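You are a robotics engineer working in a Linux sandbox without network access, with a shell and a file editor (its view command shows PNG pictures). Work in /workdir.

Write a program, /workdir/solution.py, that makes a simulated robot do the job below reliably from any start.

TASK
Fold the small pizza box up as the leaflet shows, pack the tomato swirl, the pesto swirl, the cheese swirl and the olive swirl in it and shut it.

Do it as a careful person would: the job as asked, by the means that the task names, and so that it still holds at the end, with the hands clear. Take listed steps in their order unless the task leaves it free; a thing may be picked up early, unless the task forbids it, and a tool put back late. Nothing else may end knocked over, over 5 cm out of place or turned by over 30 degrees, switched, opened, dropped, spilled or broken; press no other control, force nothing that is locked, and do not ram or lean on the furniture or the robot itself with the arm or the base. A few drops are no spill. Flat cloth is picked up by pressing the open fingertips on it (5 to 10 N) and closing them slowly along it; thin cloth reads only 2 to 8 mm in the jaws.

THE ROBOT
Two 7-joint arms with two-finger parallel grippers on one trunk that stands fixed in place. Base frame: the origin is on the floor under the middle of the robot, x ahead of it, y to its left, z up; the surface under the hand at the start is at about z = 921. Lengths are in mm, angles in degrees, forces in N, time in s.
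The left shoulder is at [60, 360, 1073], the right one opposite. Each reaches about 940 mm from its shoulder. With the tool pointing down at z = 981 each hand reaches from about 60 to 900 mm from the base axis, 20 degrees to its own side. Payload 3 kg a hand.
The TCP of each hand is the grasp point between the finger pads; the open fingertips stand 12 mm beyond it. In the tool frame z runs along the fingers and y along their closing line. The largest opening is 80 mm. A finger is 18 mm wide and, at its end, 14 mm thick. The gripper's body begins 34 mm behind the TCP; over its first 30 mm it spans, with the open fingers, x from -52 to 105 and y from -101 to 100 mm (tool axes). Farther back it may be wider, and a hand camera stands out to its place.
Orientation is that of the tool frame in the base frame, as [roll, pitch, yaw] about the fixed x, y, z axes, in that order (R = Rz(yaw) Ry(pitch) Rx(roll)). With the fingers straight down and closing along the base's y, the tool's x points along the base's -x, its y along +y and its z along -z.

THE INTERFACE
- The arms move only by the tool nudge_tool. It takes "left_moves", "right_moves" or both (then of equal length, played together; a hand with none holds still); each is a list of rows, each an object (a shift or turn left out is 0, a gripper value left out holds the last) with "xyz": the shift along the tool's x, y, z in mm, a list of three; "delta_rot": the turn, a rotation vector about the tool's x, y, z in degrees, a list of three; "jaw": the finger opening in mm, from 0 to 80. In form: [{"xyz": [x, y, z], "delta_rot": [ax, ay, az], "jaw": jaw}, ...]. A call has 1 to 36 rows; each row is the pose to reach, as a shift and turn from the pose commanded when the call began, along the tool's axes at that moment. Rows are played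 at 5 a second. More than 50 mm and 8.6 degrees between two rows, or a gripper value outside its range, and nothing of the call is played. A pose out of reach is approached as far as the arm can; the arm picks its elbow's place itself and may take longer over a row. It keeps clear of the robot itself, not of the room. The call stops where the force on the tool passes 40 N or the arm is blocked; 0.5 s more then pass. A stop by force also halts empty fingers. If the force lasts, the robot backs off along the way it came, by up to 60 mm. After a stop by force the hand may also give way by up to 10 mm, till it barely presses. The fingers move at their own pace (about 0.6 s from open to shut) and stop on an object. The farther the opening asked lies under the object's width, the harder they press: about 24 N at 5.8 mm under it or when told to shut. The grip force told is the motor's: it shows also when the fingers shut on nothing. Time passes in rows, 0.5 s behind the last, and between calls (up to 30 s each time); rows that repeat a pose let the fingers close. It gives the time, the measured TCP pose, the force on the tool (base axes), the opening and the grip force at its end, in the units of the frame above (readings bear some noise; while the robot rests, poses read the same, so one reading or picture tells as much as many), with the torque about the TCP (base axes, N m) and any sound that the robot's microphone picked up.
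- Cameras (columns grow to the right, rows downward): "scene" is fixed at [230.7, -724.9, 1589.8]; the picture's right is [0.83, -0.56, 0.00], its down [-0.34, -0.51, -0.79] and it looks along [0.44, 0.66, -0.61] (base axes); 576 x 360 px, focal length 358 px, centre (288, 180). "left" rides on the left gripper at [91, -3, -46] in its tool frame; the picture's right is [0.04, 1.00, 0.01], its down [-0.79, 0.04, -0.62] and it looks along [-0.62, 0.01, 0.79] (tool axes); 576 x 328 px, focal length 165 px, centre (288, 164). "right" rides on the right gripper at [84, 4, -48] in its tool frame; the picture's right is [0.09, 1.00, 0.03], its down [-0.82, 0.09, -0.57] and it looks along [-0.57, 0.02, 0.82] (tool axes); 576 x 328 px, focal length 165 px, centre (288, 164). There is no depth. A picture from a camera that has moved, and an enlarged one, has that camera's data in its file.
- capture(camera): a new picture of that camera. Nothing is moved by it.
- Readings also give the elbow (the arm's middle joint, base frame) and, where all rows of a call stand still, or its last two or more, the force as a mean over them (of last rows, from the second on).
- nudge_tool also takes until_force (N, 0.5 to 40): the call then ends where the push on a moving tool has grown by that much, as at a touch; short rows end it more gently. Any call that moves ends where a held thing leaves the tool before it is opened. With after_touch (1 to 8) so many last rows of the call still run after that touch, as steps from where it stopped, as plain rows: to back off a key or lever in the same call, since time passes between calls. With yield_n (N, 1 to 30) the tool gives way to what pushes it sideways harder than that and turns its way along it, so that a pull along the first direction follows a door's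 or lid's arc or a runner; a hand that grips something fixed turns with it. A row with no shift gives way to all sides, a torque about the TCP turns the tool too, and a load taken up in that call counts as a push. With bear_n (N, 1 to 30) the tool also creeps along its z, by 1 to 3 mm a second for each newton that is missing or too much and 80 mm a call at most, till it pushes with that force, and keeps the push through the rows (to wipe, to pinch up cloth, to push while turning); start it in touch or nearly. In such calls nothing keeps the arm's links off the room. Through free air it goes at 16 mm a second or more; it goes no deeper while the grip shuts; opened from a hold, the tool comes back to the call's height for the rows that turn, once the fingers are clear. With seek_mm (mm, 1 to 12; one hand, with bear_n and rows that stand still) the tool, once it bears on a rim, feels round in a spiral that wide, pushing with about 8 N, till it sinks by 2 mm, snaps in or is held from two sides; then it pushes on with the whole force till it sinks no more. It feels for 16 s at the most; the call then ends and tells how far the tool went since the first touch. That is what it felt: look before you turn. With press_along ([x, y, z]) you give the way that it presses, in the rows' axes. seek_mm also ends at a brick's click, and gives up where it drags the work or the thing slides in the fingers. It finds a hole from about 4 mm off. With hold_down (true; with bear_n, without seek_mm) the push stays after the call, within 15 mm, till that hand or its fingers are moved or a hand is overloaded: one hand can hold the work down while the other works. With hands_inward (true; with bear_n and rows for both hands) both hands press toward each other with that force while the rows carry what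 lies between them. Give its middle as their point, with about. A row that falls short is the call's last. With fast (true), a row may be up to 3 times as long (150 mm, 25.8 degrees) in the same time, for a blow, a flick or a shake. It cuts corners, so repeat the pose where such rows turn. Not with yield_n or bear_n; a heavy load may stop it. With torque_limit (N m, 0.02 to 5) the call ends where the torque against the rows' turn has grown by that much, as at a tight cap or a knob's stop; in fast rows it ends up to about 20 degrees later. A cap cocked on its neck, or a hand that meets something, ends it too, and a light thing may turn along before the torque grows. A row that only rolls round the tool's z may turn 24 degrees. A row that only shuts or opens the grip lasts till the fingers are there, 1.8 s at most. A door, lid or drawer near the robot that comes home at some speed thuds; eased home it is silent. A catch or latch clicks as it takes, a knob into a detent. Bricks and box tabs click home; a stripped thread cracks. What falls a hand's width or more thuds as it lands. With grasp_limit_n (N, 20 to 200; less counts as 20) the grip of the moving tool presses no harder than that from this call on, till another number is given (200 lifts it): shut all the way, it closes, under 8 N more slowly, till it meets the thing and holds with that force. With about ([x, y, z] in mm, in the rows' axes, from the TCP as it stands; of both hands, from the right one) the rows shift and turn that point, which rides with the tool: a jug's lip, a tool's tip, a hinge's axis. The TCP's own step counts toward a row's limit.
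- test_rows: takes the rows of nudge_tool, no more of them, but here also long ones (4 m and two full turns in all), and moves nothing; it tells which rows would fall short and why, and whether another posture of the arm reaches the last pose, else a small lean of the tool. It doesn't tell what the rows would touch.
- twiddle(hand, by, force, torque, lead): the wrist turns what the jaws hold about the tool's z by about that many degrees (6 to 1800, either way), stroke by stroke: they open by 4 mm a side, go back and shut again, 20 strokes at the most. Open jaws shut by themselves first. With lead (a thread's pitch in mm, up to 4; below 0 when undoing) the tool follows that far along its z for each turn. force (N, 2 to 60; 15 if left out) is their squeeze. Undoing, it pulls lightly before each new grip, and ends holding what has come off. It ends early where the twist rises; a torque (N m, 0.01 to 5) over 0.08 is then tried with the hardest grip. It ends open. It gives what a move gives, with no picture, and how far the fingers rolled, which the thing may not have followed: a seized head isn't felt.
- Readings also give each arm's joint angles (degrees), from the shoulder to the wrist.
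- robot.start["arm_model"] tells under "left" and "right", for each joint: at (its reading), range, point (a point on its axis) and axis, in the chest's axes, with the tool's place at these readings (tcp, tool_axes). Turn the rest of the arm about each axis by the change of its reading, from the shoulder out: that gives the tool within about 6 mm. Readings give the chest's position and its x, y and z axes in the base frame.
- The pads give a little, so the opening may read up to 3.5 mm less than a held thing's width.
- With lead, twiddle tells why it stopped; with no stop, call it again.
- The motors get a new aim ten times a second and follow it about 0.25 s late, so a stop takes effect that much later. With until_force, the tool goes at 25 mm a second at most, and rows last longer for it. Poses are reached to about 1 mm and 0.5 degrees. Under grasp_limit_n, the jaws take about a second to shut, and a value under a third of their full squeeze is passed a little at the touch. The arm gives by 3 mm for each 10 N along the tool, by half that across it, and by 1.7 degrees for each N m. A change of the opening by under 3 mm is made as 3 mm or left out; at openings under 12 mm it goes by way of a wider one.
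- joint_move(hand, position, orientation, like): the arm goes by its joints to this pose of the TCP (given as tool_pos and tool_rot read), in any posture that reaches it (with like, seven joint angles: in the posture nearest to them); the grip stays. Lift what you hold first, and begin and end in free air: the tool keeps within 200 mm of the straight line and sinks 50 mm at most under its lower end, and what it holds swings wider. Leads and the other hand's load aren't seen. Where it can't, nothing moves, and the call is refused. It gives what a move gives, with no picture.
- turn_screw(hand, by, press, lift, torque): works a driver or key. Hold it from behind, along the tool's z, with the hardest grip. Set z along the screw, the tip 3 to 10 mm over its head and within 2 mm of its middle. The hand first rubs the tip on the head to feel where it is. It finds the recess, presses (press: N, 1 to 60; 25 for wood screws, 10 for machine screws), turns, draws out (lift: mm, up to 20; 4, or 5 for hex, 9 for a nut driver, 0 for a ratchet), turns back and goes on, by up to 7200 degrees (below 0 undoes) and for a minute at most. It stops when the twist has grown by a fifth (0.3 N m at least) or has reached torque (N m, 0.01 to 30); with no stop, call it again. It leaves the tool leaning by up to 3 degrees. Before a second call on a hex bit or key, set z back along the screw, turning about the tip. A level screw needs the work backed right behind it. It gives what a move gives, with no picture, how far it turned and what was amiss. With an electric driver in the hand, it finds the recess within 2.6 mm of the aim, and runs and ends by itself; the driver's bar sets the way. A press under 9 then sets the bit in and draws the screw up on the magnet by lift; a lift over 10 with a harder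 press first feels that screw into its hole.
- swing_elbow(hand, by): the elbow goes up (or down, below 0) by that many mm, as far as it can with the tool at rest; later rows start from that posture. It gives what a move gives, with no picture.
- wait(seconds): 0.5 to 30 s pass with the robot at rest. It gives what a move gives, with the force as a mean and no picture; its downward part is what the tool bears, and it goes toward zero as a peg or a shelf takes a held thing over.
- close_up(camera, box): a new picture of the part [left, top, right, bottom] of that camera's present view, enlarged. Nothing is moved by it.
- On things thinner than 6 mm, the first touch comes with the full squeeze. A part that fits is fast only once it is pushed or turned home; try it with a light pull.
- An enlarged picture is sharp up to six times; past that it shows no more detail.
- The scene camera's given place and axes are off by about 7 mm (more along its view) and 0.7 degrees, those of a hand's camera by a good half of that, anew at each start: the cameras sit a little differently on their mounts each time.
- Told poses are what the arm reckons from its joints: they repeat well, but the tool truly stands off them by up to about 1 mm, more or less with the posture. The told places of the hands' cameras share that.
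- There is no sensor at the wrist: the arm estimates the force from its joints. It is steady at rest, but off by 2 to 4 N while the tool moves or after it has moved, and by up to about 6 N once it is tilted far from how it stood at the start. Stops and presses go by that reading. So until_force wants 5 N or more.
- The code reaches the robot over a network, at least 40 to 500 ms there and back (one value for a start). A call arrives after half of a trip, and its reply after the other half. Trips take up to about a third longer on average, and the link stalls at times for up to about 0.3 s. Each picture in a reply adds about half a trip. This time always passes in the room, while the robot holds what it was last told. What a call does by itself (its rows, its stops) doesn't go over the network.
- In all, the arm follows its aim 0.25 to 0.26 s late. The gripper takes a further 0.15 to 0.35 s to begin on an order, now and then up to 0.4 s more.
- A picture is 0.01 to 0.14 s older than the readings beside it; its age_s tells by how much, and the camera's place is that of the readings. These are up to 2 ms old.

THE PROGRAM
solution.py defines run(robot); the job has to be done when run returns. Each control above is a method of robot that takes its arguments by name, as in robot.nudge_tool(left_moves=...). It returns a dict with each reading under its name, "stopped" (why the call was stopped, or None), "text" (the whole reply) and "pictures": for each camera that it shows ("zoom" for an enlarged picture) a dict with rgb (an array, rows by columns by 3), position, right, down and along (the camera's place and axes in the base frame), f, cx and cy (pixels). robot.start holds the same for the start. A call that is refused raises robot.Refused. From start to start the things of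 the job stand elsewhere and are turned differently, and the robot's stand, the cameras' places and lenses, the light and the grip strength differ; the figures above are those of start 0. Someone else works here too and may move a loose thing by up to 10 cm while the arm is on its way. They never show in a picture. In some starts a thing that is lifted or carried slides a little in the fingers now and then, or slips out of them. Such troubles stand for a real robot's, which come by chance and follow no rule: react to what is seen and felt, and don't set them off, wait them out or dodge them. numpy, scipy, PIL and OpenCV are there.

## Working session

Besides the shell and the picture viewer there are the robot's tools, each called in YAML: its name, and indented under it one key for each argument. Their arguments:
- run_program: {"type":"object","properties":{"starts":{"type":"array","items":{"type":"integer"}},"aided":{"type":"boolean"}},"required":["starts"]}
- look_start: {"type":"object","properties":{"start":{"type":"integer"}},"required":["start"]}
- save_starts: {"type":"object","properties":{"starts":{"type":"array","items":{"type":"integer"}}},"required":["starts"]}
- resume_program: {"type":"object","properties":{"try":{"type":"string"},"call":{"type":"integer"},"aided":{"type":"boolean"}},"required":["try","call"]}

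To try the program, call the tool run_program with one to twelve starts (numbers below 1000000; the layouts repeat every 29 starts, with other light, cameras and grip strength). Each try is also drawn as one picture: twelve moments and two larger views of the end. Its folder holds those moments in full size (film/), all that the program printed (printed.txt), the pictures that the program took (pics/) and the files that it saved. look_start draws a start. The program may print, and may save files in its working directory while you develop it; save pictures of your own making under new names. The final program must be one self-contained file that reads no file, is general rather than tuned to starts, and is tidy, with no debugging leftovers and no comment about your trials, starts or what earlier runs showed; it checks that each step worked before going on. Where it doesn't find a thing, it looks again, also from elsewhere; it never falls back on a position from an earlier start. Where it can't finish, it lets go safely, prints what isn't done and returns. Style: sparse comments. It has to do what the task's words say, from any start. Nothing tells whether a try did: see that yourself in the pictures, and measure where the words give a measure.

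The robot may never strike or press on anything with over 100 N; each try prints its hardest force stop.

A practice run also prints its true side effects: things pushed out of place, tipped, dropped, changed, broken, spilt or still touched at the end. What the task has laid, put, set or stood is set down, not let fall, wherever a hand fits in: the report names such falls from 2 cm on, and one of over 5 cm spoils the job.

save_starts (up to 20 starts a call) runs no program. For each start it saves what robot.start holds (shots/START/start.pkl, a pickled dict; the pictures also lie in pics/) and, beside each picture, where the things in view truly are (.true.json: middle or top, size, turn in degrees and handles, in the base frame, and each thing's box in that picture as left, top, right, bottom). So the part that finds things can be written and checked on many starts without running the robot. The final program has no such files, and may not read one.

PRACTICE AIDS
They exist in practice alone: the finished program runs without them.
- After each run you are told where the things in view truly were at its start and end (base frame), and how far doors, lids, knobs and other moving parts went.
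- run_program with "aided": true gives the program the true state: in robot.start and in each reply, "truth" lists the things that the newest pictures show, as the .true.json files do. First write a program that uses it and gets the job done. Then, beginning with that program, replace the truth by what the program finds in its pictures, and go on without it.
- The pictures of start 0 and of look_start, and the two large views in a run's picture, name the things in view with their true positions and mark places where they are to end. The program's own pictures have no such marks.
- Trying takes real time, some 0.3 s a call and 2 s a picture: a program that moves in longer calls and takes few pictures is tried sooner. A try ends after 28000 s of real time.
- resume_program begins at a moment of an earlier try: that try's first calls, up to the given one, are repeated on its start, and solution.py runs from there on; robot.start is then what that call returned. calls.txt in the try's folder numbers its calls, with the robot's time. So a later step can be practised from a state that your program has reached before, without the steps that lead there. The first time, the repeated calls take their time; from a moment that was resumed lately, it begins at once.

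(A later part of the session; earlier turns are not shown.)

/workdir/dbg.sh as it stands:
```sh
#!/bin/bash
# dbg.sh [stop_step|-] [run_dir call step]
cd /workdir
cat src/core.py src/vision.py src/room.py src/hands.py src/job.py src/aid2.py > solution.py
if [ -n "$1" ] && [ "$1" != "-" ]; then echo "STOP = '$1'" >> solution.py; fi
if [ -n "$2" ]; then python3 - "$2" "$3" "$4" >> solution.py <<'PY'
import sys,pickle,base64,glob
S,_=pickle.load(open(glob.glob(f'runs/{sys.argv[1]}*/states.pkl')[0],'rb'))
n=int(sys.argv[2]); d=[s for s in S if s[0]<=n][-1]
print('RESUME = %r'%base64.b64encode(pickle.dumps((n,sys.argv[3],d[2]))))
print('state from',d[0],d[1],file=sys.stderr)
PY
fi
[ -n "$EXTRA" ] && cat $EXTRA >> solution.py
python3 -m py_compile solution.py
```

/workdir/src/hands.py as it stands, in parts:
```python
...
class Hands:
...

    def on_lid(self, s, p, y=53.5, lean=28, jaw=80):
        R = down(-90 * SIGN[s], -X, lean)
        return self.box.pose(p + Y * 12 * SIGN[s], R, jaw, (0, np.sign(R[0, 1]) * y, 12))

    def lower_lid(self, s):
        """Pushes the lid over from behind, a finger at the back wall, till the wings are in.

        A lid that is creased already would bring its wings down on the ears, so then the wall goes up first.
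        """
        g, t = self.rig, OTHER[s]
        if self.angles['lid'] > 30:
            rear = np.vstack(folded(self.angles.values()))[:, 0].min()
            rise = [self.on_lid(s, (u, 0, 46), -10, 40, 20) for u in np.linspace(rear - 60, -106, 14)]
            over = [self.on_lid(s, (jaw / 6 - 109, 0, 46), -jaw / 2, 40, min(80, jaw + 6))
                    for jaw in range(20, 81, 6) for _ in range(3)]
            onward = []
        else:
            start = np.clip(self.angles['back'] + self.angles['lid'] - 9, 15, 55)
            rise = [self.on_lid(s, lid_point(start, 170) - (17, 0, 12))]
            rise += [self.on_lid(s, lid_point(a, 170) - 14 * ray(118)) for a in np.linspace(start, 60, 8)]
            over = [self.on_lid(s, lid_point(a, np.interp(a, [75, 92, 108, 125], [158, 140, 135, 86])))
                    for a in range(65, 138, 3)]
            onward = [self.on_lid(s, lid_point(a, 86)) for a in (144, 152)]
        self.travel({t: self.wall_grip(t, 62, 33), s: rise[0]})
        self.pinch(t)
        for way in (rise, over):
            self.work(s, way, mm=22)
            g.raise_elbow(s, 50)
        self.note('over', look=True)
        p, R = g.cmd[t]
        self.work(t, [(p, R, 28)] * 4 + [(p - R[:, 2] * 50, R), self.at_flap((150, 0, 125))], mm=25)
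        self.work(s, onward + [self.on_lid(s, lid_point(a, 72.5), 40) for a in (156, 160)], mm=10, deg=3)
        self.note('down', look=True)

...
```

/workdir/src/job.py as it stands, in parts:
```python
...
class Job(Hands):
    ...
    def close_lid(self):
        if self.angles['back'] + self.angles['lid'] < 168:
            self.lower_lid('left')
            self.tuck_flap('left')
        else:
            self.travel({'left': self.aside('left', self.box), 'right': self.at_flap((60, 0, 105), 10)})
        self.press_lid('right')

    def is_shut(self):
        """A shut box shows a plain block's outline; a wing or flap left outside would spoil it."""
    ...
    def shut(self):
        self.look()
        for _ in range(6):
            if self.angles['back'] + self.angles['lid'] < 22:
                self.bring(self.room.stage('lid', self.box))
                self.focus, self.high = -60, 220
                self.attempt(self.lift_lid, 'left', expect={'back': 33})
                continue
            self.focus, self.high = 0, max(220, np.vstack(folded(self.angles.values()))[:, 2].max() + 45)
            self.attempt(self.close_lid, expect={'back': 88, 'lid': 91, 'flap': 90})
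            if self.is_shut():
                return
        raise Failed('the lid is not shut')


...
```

```bash
cd /workdir && grep -h -B1 "shut?" runs/099*/log.txt | grep -oE "SEEN [0-9.]+|\*back [^ ]+ \*lid [^ ]+|shut\?.*" | sed -E 's/ +/ /g' | paste - - - | head -20
python3 - <<'EOF'
def sub(f,a,b):
    s=open(f).read(); assert s.count(a)==1,(f,a,s.count(a)); open(f,'w').write(s.replace(a,b))
sub('src/job.py',"            if self.is_shut():","            if self.swung() > 160 and self.is_shut():")
sub('src/job.py',"if self.angles['back'] + self.angles['lid'] < 168:","if self.swung() < 168:")
sub('src/job.py',"if self.angles['back'] + self.angles['lid'] < 22:","if self.swung() < 22:")
sub('src/hands.py',"np.clip(self.angles['back'] + self.angles['lid'] - 9, 15, 55)","np.clip(self.swung() - 9, 15, 55)")
sub('src/hands.py',"    def on_lid(self","    def swung(self):\n        return self.angles['back'] + self.angles['lid']\n\n    def on_lid(self")
EOF
./dbg.sh -
```

```text
SEEN 1.00	*back 88/88 *lid 90/92	shut? [ 620.5 -121. -38.2 90.4] [100. 100.]
SEEN 0.87	*back 87/88 *lid 90/92	shut? [ 600.3 -111.4 -30.8 90.2] [100. 99.5]
SEEN 0.96	*back 89/88 *lid 91/92	shut? [ 559.7 -183.3 -44.8 89.7] [99. 88.1]
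SEEN 0.99	*back 87/88 *lid 90/92	shut? [ 609.6 -133.4 -41. 90.1] [100. 99.4]
SEEN 0.98	*back 85/88 *lid 92/92	shut? [ 547.3 -192. -47.6 89.8] [98.5 97.8]
SEEN 0.92	*back 87/88 *lid 90/92	shut? [ 611.3 -103.1 -48.1 89.8] [100. 97.8]
SEEN 0.86	*back 89/88 *lid 90/92	shut? [ 592.7 -141.4 -34.9 90.9] [100. 98.7]
SEEN 0.81	*back 86/88 *lid 85/92	shut? [ 552.5 -172.6 -55.3 90.1] [100. 100.]
SEEN 1.00	*back 88/88 *lid 90/92	shut? [ 531.4 -211.7 -48.5 90.2] [100. 100.]
SEEN 0.83	*back 45 *lid 57/52	shut? [ 465.3 -246.1 -55.4 90.6] [80.7 69.7]
SEEN 0.96	*back 50/53 *lid 57/54	shut? [ 467.2 -251.2 -55.8 90.4] [73.3 72.3]
SEEN 0.96	*back 51/53 *lid 56/54	shut? [ 468.8 -255.1 -56.4 90.5] [71.1 71.9]
SEEN 0.96	*back 51/52 *lid 55/54	shut? [ 470.3 -259.5 -56.8 90.5] [71.3 72.5]
SEEN 0.94	*back 51/52 *lid 55/54	shut? [ 470.3 -261.6 -57.4 90.6] [70.3 72.2]
SEEN 1.00	*back 88/88 *lid 90/91	shut? [ 592.7 -120.1 -30.8 90.2] [ 99.4 100. ]
SEEN 0.99	*back 87/88 *lid 90/92	shut? [ 617. -121.9 -38.9 90.1] [100. 99.]
```

run_program:
  starts: [3045,3046,3047,3049,3053,3055,3056,3058,3060,3061,3062,3067]
  aided: true

```text
start 3045: the program ran to its end; ended at 135 s after 77 calls; force stops 0; side effects: none; picture: runs/102_start3045/film.png
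truly, at the start (base frame, mm): small pizza box middle [673.0, -105.0, 923.0], turned 148.0 degrees; tomato swirl middle [665.0, 279.0, 945.0], turned -73.0 degrees; small pizza box inside top [672.0, -107.0, 924.0], turned 148.0 degrees; pesto swirl middle [760.0, 356.0, 945.0], turned 73.0 degrees; cheese swirl middle [762.0, 291.0, 945.0], turned -5.0 degrees; olive swirl middle [696.0, 372.0, 945.0], turned -161.0 degrees; small pizza box back wall middle [611.0, -204.0, 923.0], turned to -0.0 degrees (shut 90.0, open 0.0); small pizza box right back ear middle [516.0, -144.0, 923.0], turned to 0.0 degrees (shut 90.0, open 0.0); small pizza box right side middle [578.0, -45.0, 923.0], turned to 0.0 degrees (shut 90.0, open 0.0); small serving board middle [731.0, 327.0, 927.0], turned 72.0 degrees; small pizza box lid middle [551.0, -299.0, 923.0], turned to 0.0 degrees (shut 90.0, open 0.0); small pizza box right lid wing middle [463.0, -248.0, 923.0], turned to 0.0 degrees (shut 90.0, open 0.0); small pizza box left back ear middle [706.0, -264.0, 923.0], turned to 0.0 degrees (shut 90.0, open 0.0); small pizza box left side middle [768.0, -165.0, 923.0], turned to 0.0 degrees (shut 90.0, open 0.0); small pizza box left lid wing middle [636.0, -356.0, 923.0], turned to 0.0 degrees (shut 90.0, open 0.0); small pizza box front wall middle [736.0, -6.0, 923.0], turned to -0.0 degrees (shut 90.0, open 0.0)
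truly, at the end (base frame, mm): small pizza box middle [553.0, -59.0, 923.0], turned 98.0 degrees; tomato swirl middle [665.0, 279.0, 945.0], turned -73.0 degrees; small pizza box inside top [551.0, -60.0, 924.0], turned 98.0 degrees; pesto swirl middle [760.0, 356.0, 945.0], turned 73.0 degrees; cheese swirl middle [762.0, 291.0, 945.0], turned -5.0 degrees; olive swirl middle [696.0, 372.0, 945.0], turned -161.0 degrees; small pizza box right front ear middle [652.0, 69.0, 923.0], turned to 0.0 degrees (shut 90.0, open 0.0); pop-up socket tower middle [714.0, -516.0, 985.0], slid to 160.0 (shut 0.0, open -6.0); small pizza box left front ear middle [685.0, -153.0, 923.0], turned to 0.0 degrees (shut 90.0, open 0.0); small pizza box left side middle [569.0, -170.0, 923.0], turned to 0.0 degrees (shut 90.0, open 0.0); small pizza box right side middle [536.0, 51.0, 923.0], turned to -0.0 degrees (shut 90.0, open 0.0); small serving board middle [731.0, 327.0, 927.0], turned 72.0 degrees; small pizza box wall top middle [697.0, -38.0, 923.0], turned to 0.0 degrees (shut 90.0, open 0.0); small pizza box front wall middle [669.0, -42.0, 923.0], turned to 0.0 degrees (shut 90.0, open 0.0); small pizza box inner wall middle [725.0, -34.0, 923.0], turned to 0.0 degrees (shut 90.0, open 0.0); small pizza box left back ear middle [453.0, -187.0, 923.0], turned to 0.0 degrees (shut 90.0, open 0.0)
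truly, parts that move: small pizza box back wall turns from 90 (shut) to 0 (open) degrees: -0 at the start, -0 to -0 on the way, -0 at the end; small pizza box right back ear turns from 90 (shut) to 0 (open) degrees: 0 at the start, 0 to 0.1 on the way, 0.1 at the end; small pizza box right side turns from 90 (shut) to 0 (open) degrees: 0 at the start, 0 to 0 on the way, -0 at the end; small pizza box lid turns from 90 (shut) to 0 (open) degrees: 0 at the start, 0 to 0 on the way, 0 at the end; small pizza box right lid wing turns from 90 (shut) to 0 (open) degrees: 0 at the start, 0 to 0 on the way, 0 at the end; small pizza box left back ear turns from 90 (shut) to 0 (open) degrees: 0 at the start, 0 to 0 on the way, 0 at the end; small pizza box left side turns from 90 (shut) to 0 (open) degrees: 0 at the start, 0 to 0 on the way, 0 at the end; small pizza box left lid wing turns from 90 (shut) to 0 (open) degrees: 0 at the start, 0 to 0 on the way, 0 at the end
lay_out 0 0; Stopped: the box cannot be measured. Not done: laying out the blank, the sides, the ears, the front wall, the wings and flap, packing the swirls, shutting the lid.

start 3046: the program ran to its end; ended at 1081 s after 485 calls; force stops 0; side effects: none; picture: runs/102_start3046/film.png
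truly, at the start (base frame, mm): small pizza box middle [556.0, -290.0, 927.0], turned -44.0 degrees; tomato swirl middle [664.0, 213.0, 951.0], turned -161.0 degrees; small pizza box inside top [557.0, -289.0, 929.0], turned -44.0 degrees; pesto swirl middle [732.0, 266.0, 951.0], turned 15.0 degrees; cheese swirl middle [648.0, 313.0, 951.0], turned 91.0 degrees; olive swirl middle [705.0, 378.0, 951.0], turned 15.0 degrees; small pizza box left back ear middle [557.0, -129.0, 927.0], turned to 0.0 degrees (shut 90.0, open 0.0); small pizza box left side middle [475.0, -212.0, 927.0], turned to 0.0 degrees (shut 90.0, open 0.0); small pizza box back wall middle [638.0, -206.0, 927.0], turned to -0.0 degrees (shut 90.0, open 0.0); small pizza box left lid wing middle [645.0, -52.0, 927.0], turned to 0.0 degrees (shut 90.0, open 0.0); small pizza box lid middle [716.0, -126.0, 927.0], turned to 0.0 degrees (shut 90.0, open 0.0); small pizza box left front ear middle [394.0, -296.0, 927.0], turned to -0.0 degrees (shut 90.0, open 0.0); small pizza box right back ear middle [717.0, -285.0, 927.0], turned to 0.0 degrees (shut 90.0, open 0.0); small serving board middle [693.0, 294.0, 932.0], turned -153.0 degrees; small pizza box front wall middle [474.0, -374.0, 927.0], turned to -0.0 degrees (shut 90.0, open 0.0); small pizza box right side middle [636.0, -369.0, 927.0], turned to 0.0 degrees (shut 90.0, open 0.0)
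truly, at the end (base frame, mm): small pizza box lid middle [544.0, -188.0, 979.0], turned to 91.7 degrees (shut 90.0, open 0.0); small pizza box right lid wing middle [605.0, -136.0, 959.0], turned to 96.6 degrees (shut 90.0, open 0.0); small pizza box left lid wing middle [488.0, -246.0, 959.0], turned to 93.2 degrees (shut 90.0, open 0.0); small pizza box right side middle [613.0, -133.0, 953.0], turned to 89.2 degrees (shut 90.0, open 0.0); small pizza box left side middle [486.0, -252.0, 953.0], turned to 89.2 degrees (shut 90.0, open 0.0); small pizza box wall top middle [610.0, -257.0, 978.0], turned to 90.4 degrees (shut 90.0, open 0.0); small pizza box back wall middle [486.0, -125.0, 953.0], turned to 87.6 degrees (shut 90.0, open 0.0); small pizza box inner wall middle [607.0, -255.0, 953.0], turned to 88.8 degrees (shut 90.0, open 0.0); small pizza box front wall middle [612.0, -260.0, 953.0], turned to 89.4 degrees (shut 90.0, open 0.0); pop-up socket tower middle [637.0, -544.0, 990.0], slid to 160.0 (shut 0.0, open -6.0)
truly, parts that move: small pizza box left back ear turns from 90 (shut) to 0 (open) degrees: 0 at the start, -9 to 164.1 on the way, 91 at the end; small pizza box left side turns from 90 (shut) to 0 (open) degrees: 0 at the start, 0 to 138.9 on the way, 89.2 at the end; small pizza box back wall turns from 90 (shut) to 0 (open) degrees: -0 at the start, -0 to 90.6 on the way, 87.6 at the end; small pizza box left lid wing turns from 90 (shut) to 0 (open) degrees: 0 at the start, -0.2 to 158.9 on the way, 93.2 at the end; small pizza box lid turns from 90 (shut) to 0 (open) degrees: 0 at the start, -2.8 to 91.7 on the way, 91.7 at the end; small pizza box left front ear turns from 90 (shut) to 0 (open) degrees: -0 at the start, -9 to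 139.3 on the way, 89.6 at the end; small pizza box right back ear turns from 90 (shut) to 0 (open) degrees: 0 at the start, -4.5 to 165 on the way, 91.1 at the end; small pizza box front wall turns from 90 (shut) to 0 (open) degrees: -0 at the start, -0 to 90.5 on the way, 89.4 at the end
lay_out 0 0; fold_sides 75 166; fold_ears 143 318; fold_front 190 457; fold_lid 225 542; pack 344 821; shut 437 968; The box is folded, packed and shut.

start 3047: the program ran to its end; ended at 1131 s after 481 calls; force stops 1, the hardest at 40 N; side effects: none; picture: runs/102_start3047/film.png
truly, at the start (base frame, mm): small pizza box middle [541.0, -164.0, 921.0], turned 60.0 degrees; tomato swirl middle [739.0, 253.0, 946.0], turned 61.0 degrees; small pizza box inside top [539.0, -163.0, 923.0], turned 60.0 degrees; pesto swirl middle [694.0, 112.0, 946.0], turned 96.0 degrees; cheese swirl middle [619.0, 207.0, 946.0], turned -14.0 degrees; olive swirl middle [791.0, 175.0, 946.0], turned 92.0 degrees; small serving board middle [704.0, 200.0, 926.0], turned -56.0 degrees; small pizza box back wall middle [440.0, -105.0, 921.0], turned to -0.0 degrees (shut 90.0, open 0.0); small pizza box left side middle [484.0, -261.0, 921.0], turned to 0.0 degrees (shut 90.0, open 0.0); small pizza box right side middle [597.0, -67.0, 921.0], turned to -0.0 degrees (shut 90.0, open 0.0); small pizza box left back ear middle [384.0, -202.0, 921.0], turned to 0.0 degrees (shut 90.0, open 0.0); small pizza box right back ear middle [496.0, -9.0, 921.0], turned to 0.0 degrees (shut 90.0, open 0.0); small pizza box front wall middle [642.0, -223.0, 921.0], turned to -0.0 degrees (shut 90.0, open 0.0); small pizza box lid middle [343.0, -49.0, 921.0], turned to -0.0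 degrees (shut 90.0, open 0.0); small pizza box wall top middle [667.0, -238.0, 921.0], turned to -0.0 degrees (shut 90.0, open 0.0); small pizza box left front ear middle [586.0, -320.0, 921.0], turned to -0.0 degrees (shut 90.0, open 0.0)
truly, at the end (base frame, mm): small pizza box lid middle [567.0, -167.0, 973.0], turned to 91.8 degrees (shut 90.0, open 0.0); small pizza box right lid wing middle [624.0, -113.0, 954.0], turned to 101.0 degrees (shut 90.0, open 0.0); small pizza box left lid wing middle [513.0, -227.0, 954.0], turned to 95.1 degrees (shut 90.0, open 0.0); small pizza box left side middle [511.0, -234.0, 947.0], turned to 89.2 degrees (shut 90.0, open 0.0); small pizza box right side middle [633.0, -110.0, 947.0], turned to 89.2 degrees (shut 90.0, open 0.0); small pizza box wall top middle [635.0, -234.0, 973.0], turned to 90.3 degrees (shut 90.0, open 0.0); small pizza box back wall middle [506.0, -107.0, 947.0], turned to 87.6 degrees (shut 90.0, open 0.0); small pizza box lid flap middle [629.0, -228.0, 953.0], turned to 87.8 degrees (shut 90.0, open 0.0); small pizza box inner wall middle [633.0, -231.0, 947.0], turned to 88.9 degrees (shut 90.0, open 0.0); small pizza box front wall middle [638.0, -236.0, 947.0], turned to 89.4 degrees (shut 90.0, open 0.0); small serving board middle [704.0, 200.0, 926.0], turned -56.0 degrees
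truly, parts that move: small pizza box back wall turns from 90 (shut) to 0 (open) degrees: -0 at the start, -0 to 90.6 on the way, 87.6 at the end; small pizza box left side turns from 90 (shut) to 0 (open) degrees: 0 at the start, 0 to 138.5 on the way, 89.2 at the end; small pizza box right side turns from 90 (shut) to 0 (open) degrees: -0 at the start, -0 to 138.4 on the way, 89.2 at the end; small pizza box left back ear turns from 90 (shut) to 0 (open) degrees: 0 at the start, -8.2 to 164.4 on the way, 90.9 at the end; small pizza box right back ear turns from 90 (shut) to 0 (open) degrees: 0 at the start, -7.8 to 164.6 on the way, 90.5 at the end; small pizza box front wall turns from 90 (shut) to 0 (open) degrees: -0 at the start, -0 to 90.5 on the way, 89.4 at the end; small pizza box lid turns from 90 (shut) to 0 (open) degrees: -0 at the start, -2.6 to 91.8 on the way, 91.8 at the end; small pizza box wall top turns from 90 (shut) to 0 (open) degrees: -0 at the start, -0.1 to 98.1 on the way, 90.3 at the end
lay_out 0 0; fold_sides 65 148; A move failed: a hand was stopped
fold_ears 142 326; fold_front 191 475; fold_lid 226 564; pack 343 851; shut 433 1010; The box is folded, packed and shut.

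start 3049: the program ran to its end; ended at 1259 s after 537 calls; force stops 0; side effects: none; picture: runs/102_start3049/film.png
truly, at the start (base frame, mm): small pizza box middle [611.0, -277.0, 923.0], turned 41.0 degrees; tomato swirl middle [808.0, 194.0, 946.0], turned 105.0 degrees; small pizza box inside top [610.0, -276.0, 924.0], turned 41.0 degrees; pesto swirl middle [709.0, 182.0, 946.0], turned 80.0 degrees; cheese swirl middle [793.0, 105.0, 946.0], turned 162.0 degrees; olive swirl middle [680.0, 124.0, 946.0], turned 26.0 degrees; small pizza box right side middle [697.0, -204.0, 923.0], turned to 0.0 degrees (shut 90.0, open 0.0); small pizza box back wall middle [535.0, -188.0, 923.0], turned to -0.0 degrees (shut 90.0, open 0.0); small pizza box front wall middle [688.0, -366.0, 923.0], turned to -0.0 degrees (shut 90.0, open 0.0); small pizza box right back ear middle [620.0, -116.0, 923.0], turned to 0.0 degrees (shut 90.0, open 0.0); small pizza box right front ear middle [773.0, -293.0, 923.0], turned to -0.0 degrees (shut 90.0, open 0.0); small pizza box left side middle [526.0, -350.0, 923.0], turned to 0.0 degrees (shut 90.0, open 0.0); small pizza box wall top middle [706.0, -388.0, 923.0], turned to -0.0 degrees (shut 90.0, open 0.0); small pizza box inner wall middle [725.0, -410.0, 923.0], turned to -0.0 degrees (shut 90.0, open 0.0); small pizza box left back ear middle [450.0, -261.0, 923.0], turned to 0.0 degrees (shut 90.0, open 0.0); small pizza box left front ear middle [603.0, -439.0, 923.0], turned to -0.0 degrees (shut 90.0, open 0.0)
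truly, at the end (base frame, mm): small pizza box lid middle [605.0, -127.0, 975.0], turned to 91.6 degrees (shut 90.0, open 0.0); small pizza box left lid wing middle [556.0, -191.0, 955.0], turned to 94.6 degrees (shut 90.0, open 0.0); small pizza box right lid wing middle [660.0, -68.0, 955.0], turned to 94.3 degrees (shut 90.0, open 0.0); small pizza box left side middle [555.0, -198.0, 948.0], turned to 89.2 degrees (shut 90.0, open 0.0); small pizza box right side middle [667.0, -66.0, 948.0], turned to 89.2 degrees (shut 90.0, open 0.0); small pizza box wall top middle [678.0, -189.0, 974.0], turned to 83.8 degrees (shut 90.0, open 0.0); small pizza box back wall middle [540.0, -72.0, 948.0], turned to 87.6 degrees (shut 90.0, open 0.0); small pizza box inner wall middle [675.0, -187.0, 949.0], turned to 95.4 degrees (shut 90.0, open 0.0); small pizza box front wall middle [681.0, -191.0, 948.0], turned to 89.5 degrees (shut 90.0, open 0.0); small serving board middle [746.0, 163.0, 928.0], turned 90.0 degrees; box leaflet middle [985.0, 81.0, 1054.0], turned -102.0 degrees
truly, parts that move: small pizza box right side turns from 90 (shut) to 0 (open) degrees: 0 at the start, 0 to 137.5 on the way, 89.2 at the end; small pizza box back wall turns from 90 (shut) to 0 (open) degrees: -0 at the start, -0.3 to 90.6 on the way, 87.6 at the end; small pizza box front wall turns from 90 (shut) to 0 (open) degrees: -0 at the start, -0 to 90.5 on the way, 89.5 at the end; small pizza box right back ear turns from 90 (shut) to 0 (open) degrees: 0 at the start, -6.1 to 166.3 on the way, 90.6 at the end; small pizza box right front ear turns from 90 (shut) to 0 (open) degrees: -0 at the start, -6.1 to 147.4 on the way, 89.6 at the end; small pizza box left side turns from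 90 (shut) to 0 (open) degrees: 0 at the start, 0 to 137.8 on the way, 89.2 at the end; small pizza box wall top turns from 90 (shut) to 0 (open) degrees: -0 at the start, -0.1 to 83.9 on the way, 83.8 at the end; small pizza box inner wall turns from 90 (shut) to 0 (open) degrees: -0 at the start, -0 to 111.5 on the way, 95.4 at the end
lay_out 0 0; fold_sides 74 166; fold_ears 141 326; fold_front 187 477; fold_lid 226 579; pack 388 963; shut 489 1140; The box is folded, packed and shut.

start 3053: the program ran to its end; ended at 1086 s after 531 calls; force stops 0; side effects: none; picture: runs/102_start3053/film.png
truly, at the start (base frame, mm): small pizza box middle [616.0, -24.0, 936.0], turned 164.0 degrees; tomato swirl middle [637.0, 266.0, 958.0], turned -58.0 degrees; small pizza box inside top [615.0, -26.0, 937.0], turned 164.0 degrees; pesto swirl middle [778.0, 280.0, 958.0], turned -78.0 degrees; cheese swirl middle [641.0, 376.0, 958.0], turned 34.0 degrees; olive swirl middle [730.0, 375.0, 958.0], turned -165.0 degrees; small pizza box right back ear middle [476.0, -106.0, 936.0], turned to 0.0 degrees (shut 90.0, open 0.0); small pizza box right side middle [508.0, 7.0, 936.0], turned to 0.0 degrees (shut 90.0, open 0.0); small pizza box right front ear middle [541.0, 120.0, 936.0], turned to -0.0 degrees (shut 90.0, open 0.0); small pizza box back wall middle [583.0, -137.0, 936.0], turned to -0.0 degrees (shut 90.0, open 0.0); small pizza box right lid wing middle [454.0, -220.0, 936.0], turned to 0.0 degrees (shut 90.0, open 0.0); small serving board middle [707.0, 317.0, 940.0], turned 96.0 degrees; small pizza box lid middle [553.0, -245.0, 936.0], turned to 0.0 degrees (shut 90.0, open 0.0); small pizza box inner wall middle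 [664.0, 143.0, 936.0], turned to -0.0 degrees (shut 90.0, open 0.0); small pizza box wall top middle [656.0, 116.0, 936.0], turned to -0.0 degrees (shut 90.0, open 0.0); small pizza box left back ear middle [691.0, -167.0, 936.0], turned to 0.0 degrees (shut 90.0, open 0.0)
truly, at the end (base frame, mm): small pizza box lid middle [616.0, -120.0, 987.0], turned to 92.0 degrees (shut 90.0, open 0.0); small pizza box left lid wing middle [568.0, -185.0, 968.0], turned to 95.1 degrees (shut 90.0, open 0.0); small pizza box right lid wing middle [670.0, -61.0, 968.0], turned to 95.1 degrees (shut 90.0, open 0.0); small pizza box left side middle [566.0, -192.0, 961.0], turned to 89.2 degrees (shut 90.0, open 0.0); small pizza box right side middle [677.0, -58.0, 961.0], turned to 89.2 degrees (shut 90.0, open 0.0); small pizza box back wall middle [550.0, -66.0, 961.0], turned to 87.5 degrees (shut 90.0, open 0.0); small pizza box wall top middle [690.0, -181.0, 987.0], turned to 89.8 degrees (shut 90.0, open 0.0); small pizza box lid flap middle [683.0, -176.0, 967.0], turned to 87.6 degrees (shut 90.0, open 0.0); small pizza box inner wall middle [687.0, -179.0, 962.0], turned to 89.4 degrees (shut 90.0, open 0.0); small pizza box front wall middle [692.0, -183.0, 961.0], turned to 89.4 degrees (shut 90.0, open 0.0); small serving board middle [707.0, 317.0, 940.0], turned 96.0 degrees
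truly, parts that move: small pizza box right back ear turns from 90 (shut) to 0 (open) degrees: 0 at the start, -6.2 to 171 on the way, 89.5 at the end; small pizza box right side turns from 90 (shut) to 0 (open) degrees: 0 at the start, 0 to 137.6 on the way, 89.2 at the end; small pizza box right front ear turns from 90 (shut) to 0 (open) degrees: -0 at the start, -6.2 to 151.2 on the way, 89.6 at the end; small pizza box back wall turns from 90 (shut) to 0 (open) degrees: -0 at the start, -0.5 to 90.7 on the way, 87.5 at the end; small pizza box right lid wing turns from 90 (shut) to 0 (open) degrees: 0 at the start, 0 to 163.6 on the way, 95.1 at the end; small pizza box lid turns from 90 (shut) to 0 (open) degrees: 0 at the start, -2.4 to 92 on the way, 92 at the end; small pizza box inner wall turns from 90 (shut) to 0 (open) degrees: -0 at the start, -0.1 to 110 on the way, 89.4 at the end; small pizza box wall top turns from 90 (shut) to 0 (open) degrees: -0 at the start, -0.2 to 97.2 on the way, 89.8 at the end
lay_out 0 0; fold_sides 73 150; fold_ears 140 293; fold_front 187 435; fold_lid 222 514; pack 328 750; A move failed: the swirl has left the fingers
shut 483 980; The box is folded, packed and shut.

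start 3055: the program ran to its end; ended at 1110 s after 531 calls; force stops 0; side effects: none; picture: runs/102_start3055/film.png
truly, at the start (base frame, mm): small pizza box middle [602.0, -62.0, 928.0], turned 116.0 degrees; tomato swirl middle [655.0, 324.0, 951.0], turned -178.0 degrees; small pizza box inside top [600.0, -63.0, 929.0], turned 116.0 degrees; pesto swirl middle [544.0, 329.0, 951.0], turned 114.0 degrees; cheese swirl middle [662.0, 225.0, 951.0], turned 16.0 degrees; olive swirl middle [536.0, 246.0, 951.0], turned 18.0 degrees; small pizza box back wall middle [497.0, -114.0, 928.0], turned to -0.0 degrees (shut 90.0, open 0.0); small pizza box right side middle [552.0, 38.0, 928.0], turned to 0.0 degrees (shut 90.0, open 0.0); small pizza box right back ear middle [447.0, -14.0, 928.0], turned to 0.0 degrees (shut 90.0, open 0.0); small pizza box left side middle [651.0, -163.0, 928.0], turned to 0.0 degrees (shut 90.0, open 0.0); small pizza box left back ear middle [547.0, -215.0, 928.0], turned to 0.0 degrees (shut 90.0, open 0.0); small pizza box front wall middle [707.0, -11.0, 928.0], turned to -0.0 degrees (shut 90.0, open 0.0); small pizza box right front ear middle [657.0, 90.0, 928.0], turned to -0.0 degrees (shut 90.0, open 0.0); small pizza box wall top middle [733.0, 2.0, 928.0], turned to -0.0 degrees (shut 90.0, open 0.0); small pizza box lid middle [396.0, -164.0, 928.0], turned to 0.0 degrees (shut 90.0, open 0.0); small pizza box left front ear middle [757.0, -111.0, 928.0], turned to -0.0 degrees (shut 90.0, open 0.0)
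truly, at the end (base frame, mm): small pizza box lid middle [566.0, -159.0, 980.0], turned to 91.6 degrees (shut 90.0, open 0.0); small pizza box right lid wing middle [618.0, -99.0, 960.0], turned to 96.5 degrees (shut 90.0, open 0.0); small pizza box left lid wing middle [520.0, -225.0, 960.0], turned to 95.2 degrees (shut 90.0, open 0.0); small pizza box right side middle [625.0, -95.0, 953.0], turned to 89.2 degrees (shut 90.0, open 0.0); small pizza box left side middle [518.0, -232.0, 953.0], turned to 89.2 degrees (shut 90.0, open 0.0); small pizza box wall top middle [642.0, -218.0, 979.0], turned to 90.3 degrees (shut 90.0, open 0.0); small pizza box back wall middle [499.0, -107.0, 953.0], turned to 87.9 degrees (shut 90.0, open 0.0); small pizza box inner wall middle [639.0, -216.0, 954.0], turned to 88.9 degrees (shut 90.0, open 0.0); small pizza box front wall middle [644.0, -220.0, 953.0], turned to 89.4 degrees (shut 90.0, open 0.0); pop-up socket tower middle [696.0, -492.0, 990.0], slid to 160.0 (shut 0.0, open -6.0)
truly, parts that move: small pizza box back wall turns from 90 (shut) to 0 (open) degrees: -0 at the start, -1.3 to 90.6 on the way, 87.9 at the end; small pizza box right side turns from 90 (shut) to 0 (open) degrees: 0 at the start, 0 to 137.7 on the way, 89.2 at the end; small pizza box right back ear turns from 90 (shut) to 0 (open) degrees: 0 at the start, -6.5 to 167.9 on the way, 92.8 at the end; small pizza box left side turns from 90 (shut) to 0 (open) degrees: 0 at the start, 0 to 138.4 on the way, 89.2 at the end; small pizza box left back ear turns from 90 (shut) to 0 (open) degrees: 0 at the start, -7.8 to 165.4 on the way, 92.7 at the end; small pizza box front wall turns from 90 (shut) to 0 (open) degrees: -0 at the start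, -0 to 90.5 on the way, 89.4 at the end; small pizza box right front ear turns from 90 (shut) to 0 (open) degrees: -0 at the start, -6.5 to 148.9 on the way, 89.6 at the end; small pizza box wall top turns from 90 (shut) to 0 (open) degrees: -0 at the start, -0.2 to 97.7 on the way, 90.3 at the end
lay_out 0 0; fold_sides 67 131; fold_ears 179 368; fold_front 236 534; fold_lid 271 613; pack 379 852; shut 483 1002; The box is folded, packed and shut.

start 3056: the program ran to its end; ended at 1147 s after 513 calls; force stops 0; side effects: bm plunger on the floor; picture: runs/102_start3056/film.png
truly, at the start (base frame, mm): small pizza box middle [706.0, -202.0, 921.0], turned 121.0 degrees; tomato swirl middle [776.0, 222.0, 943.0], turned -111.0 degrees; small pizza box inside top [704.0, -203.0, 922.0], turned 121.0 degrees; pesto swirl middle [858.0, 227.0, 943.0], turned 54.0 degrees; cheese swirl middle [846.0, 320.0, 943.0], turned -61.0 degrees; olive swirl middle [720.0, 280.0, 943.0], turned 130.0 degrees; small pizza box right back ear middle [548.0, -166.0, 921.0], turned to 0.0 degrees (shut 90.0, open 0.0); small pizza box back wall middle [606.0, -262.0, 921.0], turned to -0.0 degrees (shut 90.0, open 0.0); small pizza box right lid wing middle [454.0, -235.0, 921.0], turned to 0.0 degrees (shut 90.0, open 0.0); small pizza box right side middle [648.0, -106.0, 921.0], turned to 0.0 degrees (shut 90.0, open 0.0); small pizza box lid middle [510.0, -320.0, 921.0], turned to 0.0 degrees (shut 90.0, open 0.0); small serving board middle [798.0, 269.0, 926.0], turned -75.0 degrees; small pizza box left back ear middle [664.0, -358.0, 921.0], turned to 0.0 degrees (shut 90.0, open 0.0); small pizza box right front ear middle [749.0, -45.0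, 921.0], turned to -0.0 degrees (shut 90.0, open 0.0); small pizza box left lid wing middle [560.0, -409.0, 921.0], turned to 0.0 degrees (shut 90.0, open 0.0); small pizza box lid flap middle [418.0, -376.0, 921.0], turned to 0.0 degrees (shut 90.0, open 0.0)
truly, at the end (base frame, mm): small pizza box lid middle [616.0, -116.0, 973.0], turned to 91.7 degrees (shut 90.0, open 0.0); small pizza box right lid wing middle [669.0, -55.0, 953.0], turned to 94.8 degrees (shut 90.0, open 0.0); small pizza box left lid wing middle [569.0, -182.0, 953.0], turned to 93.5 degrees (shut 90.0, open 0.0); small pizza box right side middle [675.0, -52.0, 947.0], turned to 89.2 degrees (shut 90.0, open 0.0); small pizza box left side middle [568.0, -189.0, 947.0], turned to 89.2 degrees (shut 90.0, open 0.0); small pizza box wall top middle [691.0, -175.0, 972.0], turned to 87.3 degrees (shut 90.0, open 0.0); small pizza box back wall middle [549.0, -63.0, 947.0], turned to 87.8 degrees (shut 90.0, open 0.0); small pizza box inner wall middle [688.0, -173.0, 947.0], turned to 91.9 degrees (shut 90.0, open 0.0); small pizza box front wall middle [694.0, -177.0, 947.0], turned to 89.4 degrees (shut 90.0, open 0.0); small serving board middle [798.0, 269.0, 926.0], turned -75.0 degrees
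truly, parts that move: small pizza box right back ear turns from 90 (shut) to 0 (open) degrees: 0 at the start, -6.3 to 167.5 on the way, 91.7 at the end; small pizza box back wall turns from 90 (shut) to 0 (open) degrees: -0 at the start, -0.2 to 90.7 on the way, 87.8 at the end; small pizza box right lid wing turns from 90 (shut) to 0 (open) degrees: 0 at the start, 0 to 161.9 on the way, 94.8 at the end; small pizza box right side turns from 90 (shut) to 0 (open) degrees: 0 at the start, 0 to 137.6 on the way, 89.2 at the end; small pizza box lid turns from 90 (shut) to 0 (open) degrees: 0 at the start, -2.5 to 91.7 on the way, 91.7 at the end; small pizza box left back ear turns from 90 (shut) to 0 (open) degrees: 0 at the start, -6.9 to 165.7 on the way, 91.6 at the end; small pizza box right front ear turns from 90 (shut) to 0 (open) degrees: -0 at the start, -6.3 to 147.5 on the way, 89.6 at the end; small pizza box left lid wing turns from 90 (shut) to 0 (open) degrees: 0 at the start, 0 to 159.2 on the way, 93.5 at the end
lay_out 0 0; fold_sides 82 177; fold_ears 150 332; fold_front 198 480; fold_lid 237 579; pack 343 828; A move failed: the swirl has left the fingers
shut 465 1033; The box is folded, packed and shut.

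start 3058: the program ran to its end; ended at 1283 s after 528 calls; force stops 0; side effects: none; picture: runs/102_start3058/film.png
truly, at the start (base frame, mm): small pizza box middle [577.0, -152.0, 918.0], turned -108.0 degrees; tomato swirl middle [569.0, 339.0, 939.0], turned -48.0 degrees; small pizza box inside top [579.0, -152.0, 920.0], turned -108.0 degrees; pesto swirl middle [616.0, 206.0, 939.0], turned 53.0 degrees; cheese swirl middle [686.0, 290.0, 939.0], turned 104.0 degrees; olive swirl middle [554.0, 269.0, 939.0], turned -18.0 degrees; small pizza box left side middle [612.0, -45.0, 918.0], turned to 0.0 degrees (shut 90.0, open 0.0); small pizza box left back ear middle [723.0, -82.0, 918.0], turned to 0.0 degrees (shut 90.0, open 0.0); small pizza box back wall middle [689.0, -188.0, 918.0], turned to -0.0 degrees (shut 90.0, open 0.0); small pizza box left front ear middle [501.0, -9.0, 918.0], turned to -0.0 degrees (shut 90.0, open 0.0); small pizza box front wall middle [466.0, -115.0, 918.0], turned to -0.0 degrees (shut 90.0, open 0.0); small pizza box left lid wing middle [830.0, -128.0, 918.0], turned to 0.0 degrees (shut 90.0, open 0.0); small pizza box wall top middle [438.0, -106.0, 918.0], turned to -0.0 degrees (shut 90.0, open 0.0); small pizza box lid middle [795.0, -223.0, 918.0], turned to 0.0 degrees (shut 90.0, open 0.0); small pizza box right side middle [542.0, -258.0, 918.0], turned to 0.0 degrees (shut 90.0, open 0.0); small pizza box right back ear middle [653.0, -295.0, 918.0], turned to 0.0 degrees (shut 90.0, open 0.0)
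truly, at the end (base frame, mm): small pizza box middle [591.0, -153.0, 918.0], turned 48.0 degrees; small pizza box lid middle [586.0, -148.0, 970.0], turned to 91.7 degrees (shut 90.0, open 0.0); small pizza box right lid wing middle [642.0, -92.0, 950.0], turned to 94.9 degrees (shut 90.0, open 0.0); small pizza box left lid wing middle [534.0, -210.0, 950.0], turned to 94.6 degrees (shut 90.0, open 0.0); small pizza box right side middle [649.0, -89.0, 944.0], turned to 89.2 degrees (shut 90.0, open 0.0); small pizza box left side middle [532.0, -217.0, 944.0], turned to 89.2 degrees (shut 90.0, open 0.0); small pizza box wall top middle [656.0, -213.0, 969.0], turned to 90.5 degrees (shut 90.0, open 0.0); small pizza box back wall middle [522.0, -91.0, 944.0], turned to 87.6 degrees (shut 90.0, open 0.0); small pizza box inner wall middle [653.0, -210.0, 944.0], turned to 88.7 degrees (shut 90.0, open 0.0); small pizza box front wall middle [659.0, -215.0, 944.0], turned to 89.4 degrees (shut 90.0, open 0.0); pop-up socket tower middle [724.0, -523.0, 981.0], slid to 160.0 (shut 0.0, open -6.0); small serving board middle [602.0, 280.0, 922.0], turned -113.0 degrees
truly, parts that move: small pizza box left side turns from 90 (shut) to 0 (open) degrees: 0 at the start, 0 to 137.8 on the way, 89.2 at the end; small pizza box left back ear turns from 90 (shut) to 0 (open) degrees: 0 at the start, -6.6 to 164.9 on the way, 90.8 at the end; small pizza box back wall turns from 90 (shut) to 0 (open) degrees: -0 at the start, -0 to 90.7 on the way, 87.6 at the end; small pizza box left front ear turns from 90 (shut) to 0 (open) degrees: -0 at the start, -6.6 to 145 on the way, 89.6 at the end; small pizza box front wall turns from 90 (shut) to 0 (open) degrees: -0 at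 the start, -0 to 90.5 on the way, 89.4 at the end; small pizza box left lid wing turns from 90 (shut) to 0 (open) degrees: 0 at the start, 0 to 161.1 on the way, 94.6 at the end; small pizza box wall top turns from 90 (shut) to 0 (open) degrees: -0 at the start, -0.1 to 98.1 on the way, 90.5 at the end; small pizza box lid turns from 90 (shut) to 0 (open) degrees: 0 at the start, -2.6 to 91.7 on the way, 91.7 at the end
lay_out 0 0; fold_sides 95 237; fold_ears 162 403; fold_front 209 557; fold_lid 245 651; pack 355 927; A move failed: the swirl has left the fingers
shut 480 1159; The box is folded, packed and shut.

start 3060: the program ran to its end; ended at 1095 s after 497 calls; force stops 0; side effects: none; picture: runs/102_start3060/film.png
truly, at the start (base frame, mm): small pizza box middle [652.0, -166.0, 923.0], turned 55.0 degrees; tomato swirl middle [617.0, 194.0, 946.0], turned 0.0 degrees; small pizza box inside top [651.0, -165.0, 925.0], turned 55.0 degrees; pesto swirl middle [671.0, 247.0, 946.0], turned -160.0 degrees; cheese swirl middle [572.0, 295.0, 946.0], turned 114.0 degrees; olive swirl middle [671.0, 350.0, 946.0], turned 131.0 degrees; small pizza box back wall middle [556.0, -98.0, 923.0], turned to -0.0 degrees (shut 90.0, open 0.0); small pizza box right back ear middle [621.0, -7.0, 923.0], turned to 0.0 degrees (shut 90.0, open 0.0); small serving board middle [643.0, 271.0, 928.0], turned -166.0 degrees; small pizza box lid middle [465.0, -33.0, 923.0], turned to 0.0 degrees (shut 90.0, open 0.0); small pizza box left back ear middle [492.0, -190.0, 923.0], turned to 0.0 degrees (shut 90.0, open 0.0); small pizza box right side middle [717.0, -74.0, 923.0], turned to 0.0 degrees (shut 90.0, open 0.0); small pizza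 box right lid wing middle [521.0, 52.0, 923.0], turned to 0.0 degrees (shut 90.0, open 0.0); small pizza box left lid wing middle [403.0, -114.0, 923.0], turned to 0.0 degrees (shut 90.0, open 0.0); small pizza box left side middle [587.0, -257.0, 923.0], turned to 0.0 degrees (shut 90.0, open 0.0); small pizza box lid flap middle [377.0, 29.0, 923.0], turned to 0.0 degrees (shut 90.0, open 0.0)
truly, at the end (base frame, mm): small pizza box lid middle [583.0, -145.0, 975.0], turned to 92.1 degrees (shut 90.0, open 0.0); small pizza box right lid wing middle [640.0, -89.0, 955.0], turned to 95.1 degrees (shut 90.0, open 0.0); small pizza box left lid wing middle [531.0, -207.0, 955.0], turned to 91.8 degrees (shut 90.0, open 0.0); small pizza box right side middle [648.0, -86.0, 949.0], turned to 89.2 degrees (shut 90.0, open 0.0); small pizza box left side middle [530.0, -214.0, 949.0], turned to 89.2 degrees (shut 90.0, open 0.0); small pizza box wall top middle [654.0, -210.0, 975.0], turned to 86.0 degrees (shut 90.0, open 0.0); small pizza box back wall middle [521.0, -87.0, 949.0], turned to 87.6 degrees (shut 90.0, open 0.0); small pizza box inner wall middle [651.0, -208.0, 950.0], turned to 93.2 degrees (shut 90.0, open 0.0); small pizza box front wall middle [656.0, -212.0, 949.0], turned to 89.4 degrees (shut 90.0, open 0.0); small serving board middle [643.0, 271.0, 928.0], turned -166.0 degrees
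truly, parts that move: small pizza box back wall turns from 90 (shut) to 0 (open) degrees: -0 at the start, -0 to 90.6 on the way, 87.6 at the end; small pizza box right back ear turns from 90 (shut) to 0 (open) degrees: 0 at the start, -5.8 to 162.5 on the way, 90 at the end; small pizza box lid turns from 90 (shut) to 0 (open) degrees: 0 at the start, -2.7 to 92.1 on the way, 92.1 at the end; small pizza box left back ear turns from 90 (shut) to 0 (open) degrees: 0 at the start, -8.8 to 162.4 on the way, 90.2 at the end; small pizza box right side turns from 90 (shut) to 0 (open) degrees: 0 at the start, 0 to 137.4 on the way, 89.2 at the end; small pizza box right lid wing turns from 90 (shut) to 0 (open) degrees: 0 at the start, 0 to 162.2 on the way, 95.1 at the end; small pizza box left lid wing turns from 90 (shut) to 0 (open) degrees: 0 at the start, 0 to 156.7 on the way, 91.8 at the end; small pizza box left side turns from 90 (shut) to 0 (open) degrees: 0 at the start, 0 to 138.8 on the way, 89.2 at the end
lay_out 0 0; fold_sides 64 138; fold_ears 131 291; fold_front 178 434; fold_lid 216 533; pack 331 794; shut 442 969; The box is folded, packed and shut.

start 3061: the program ran to its end; ended at 1211 s after 560 calls; force stops 0; side effects: none; picture: runs/102_start3061/film.png
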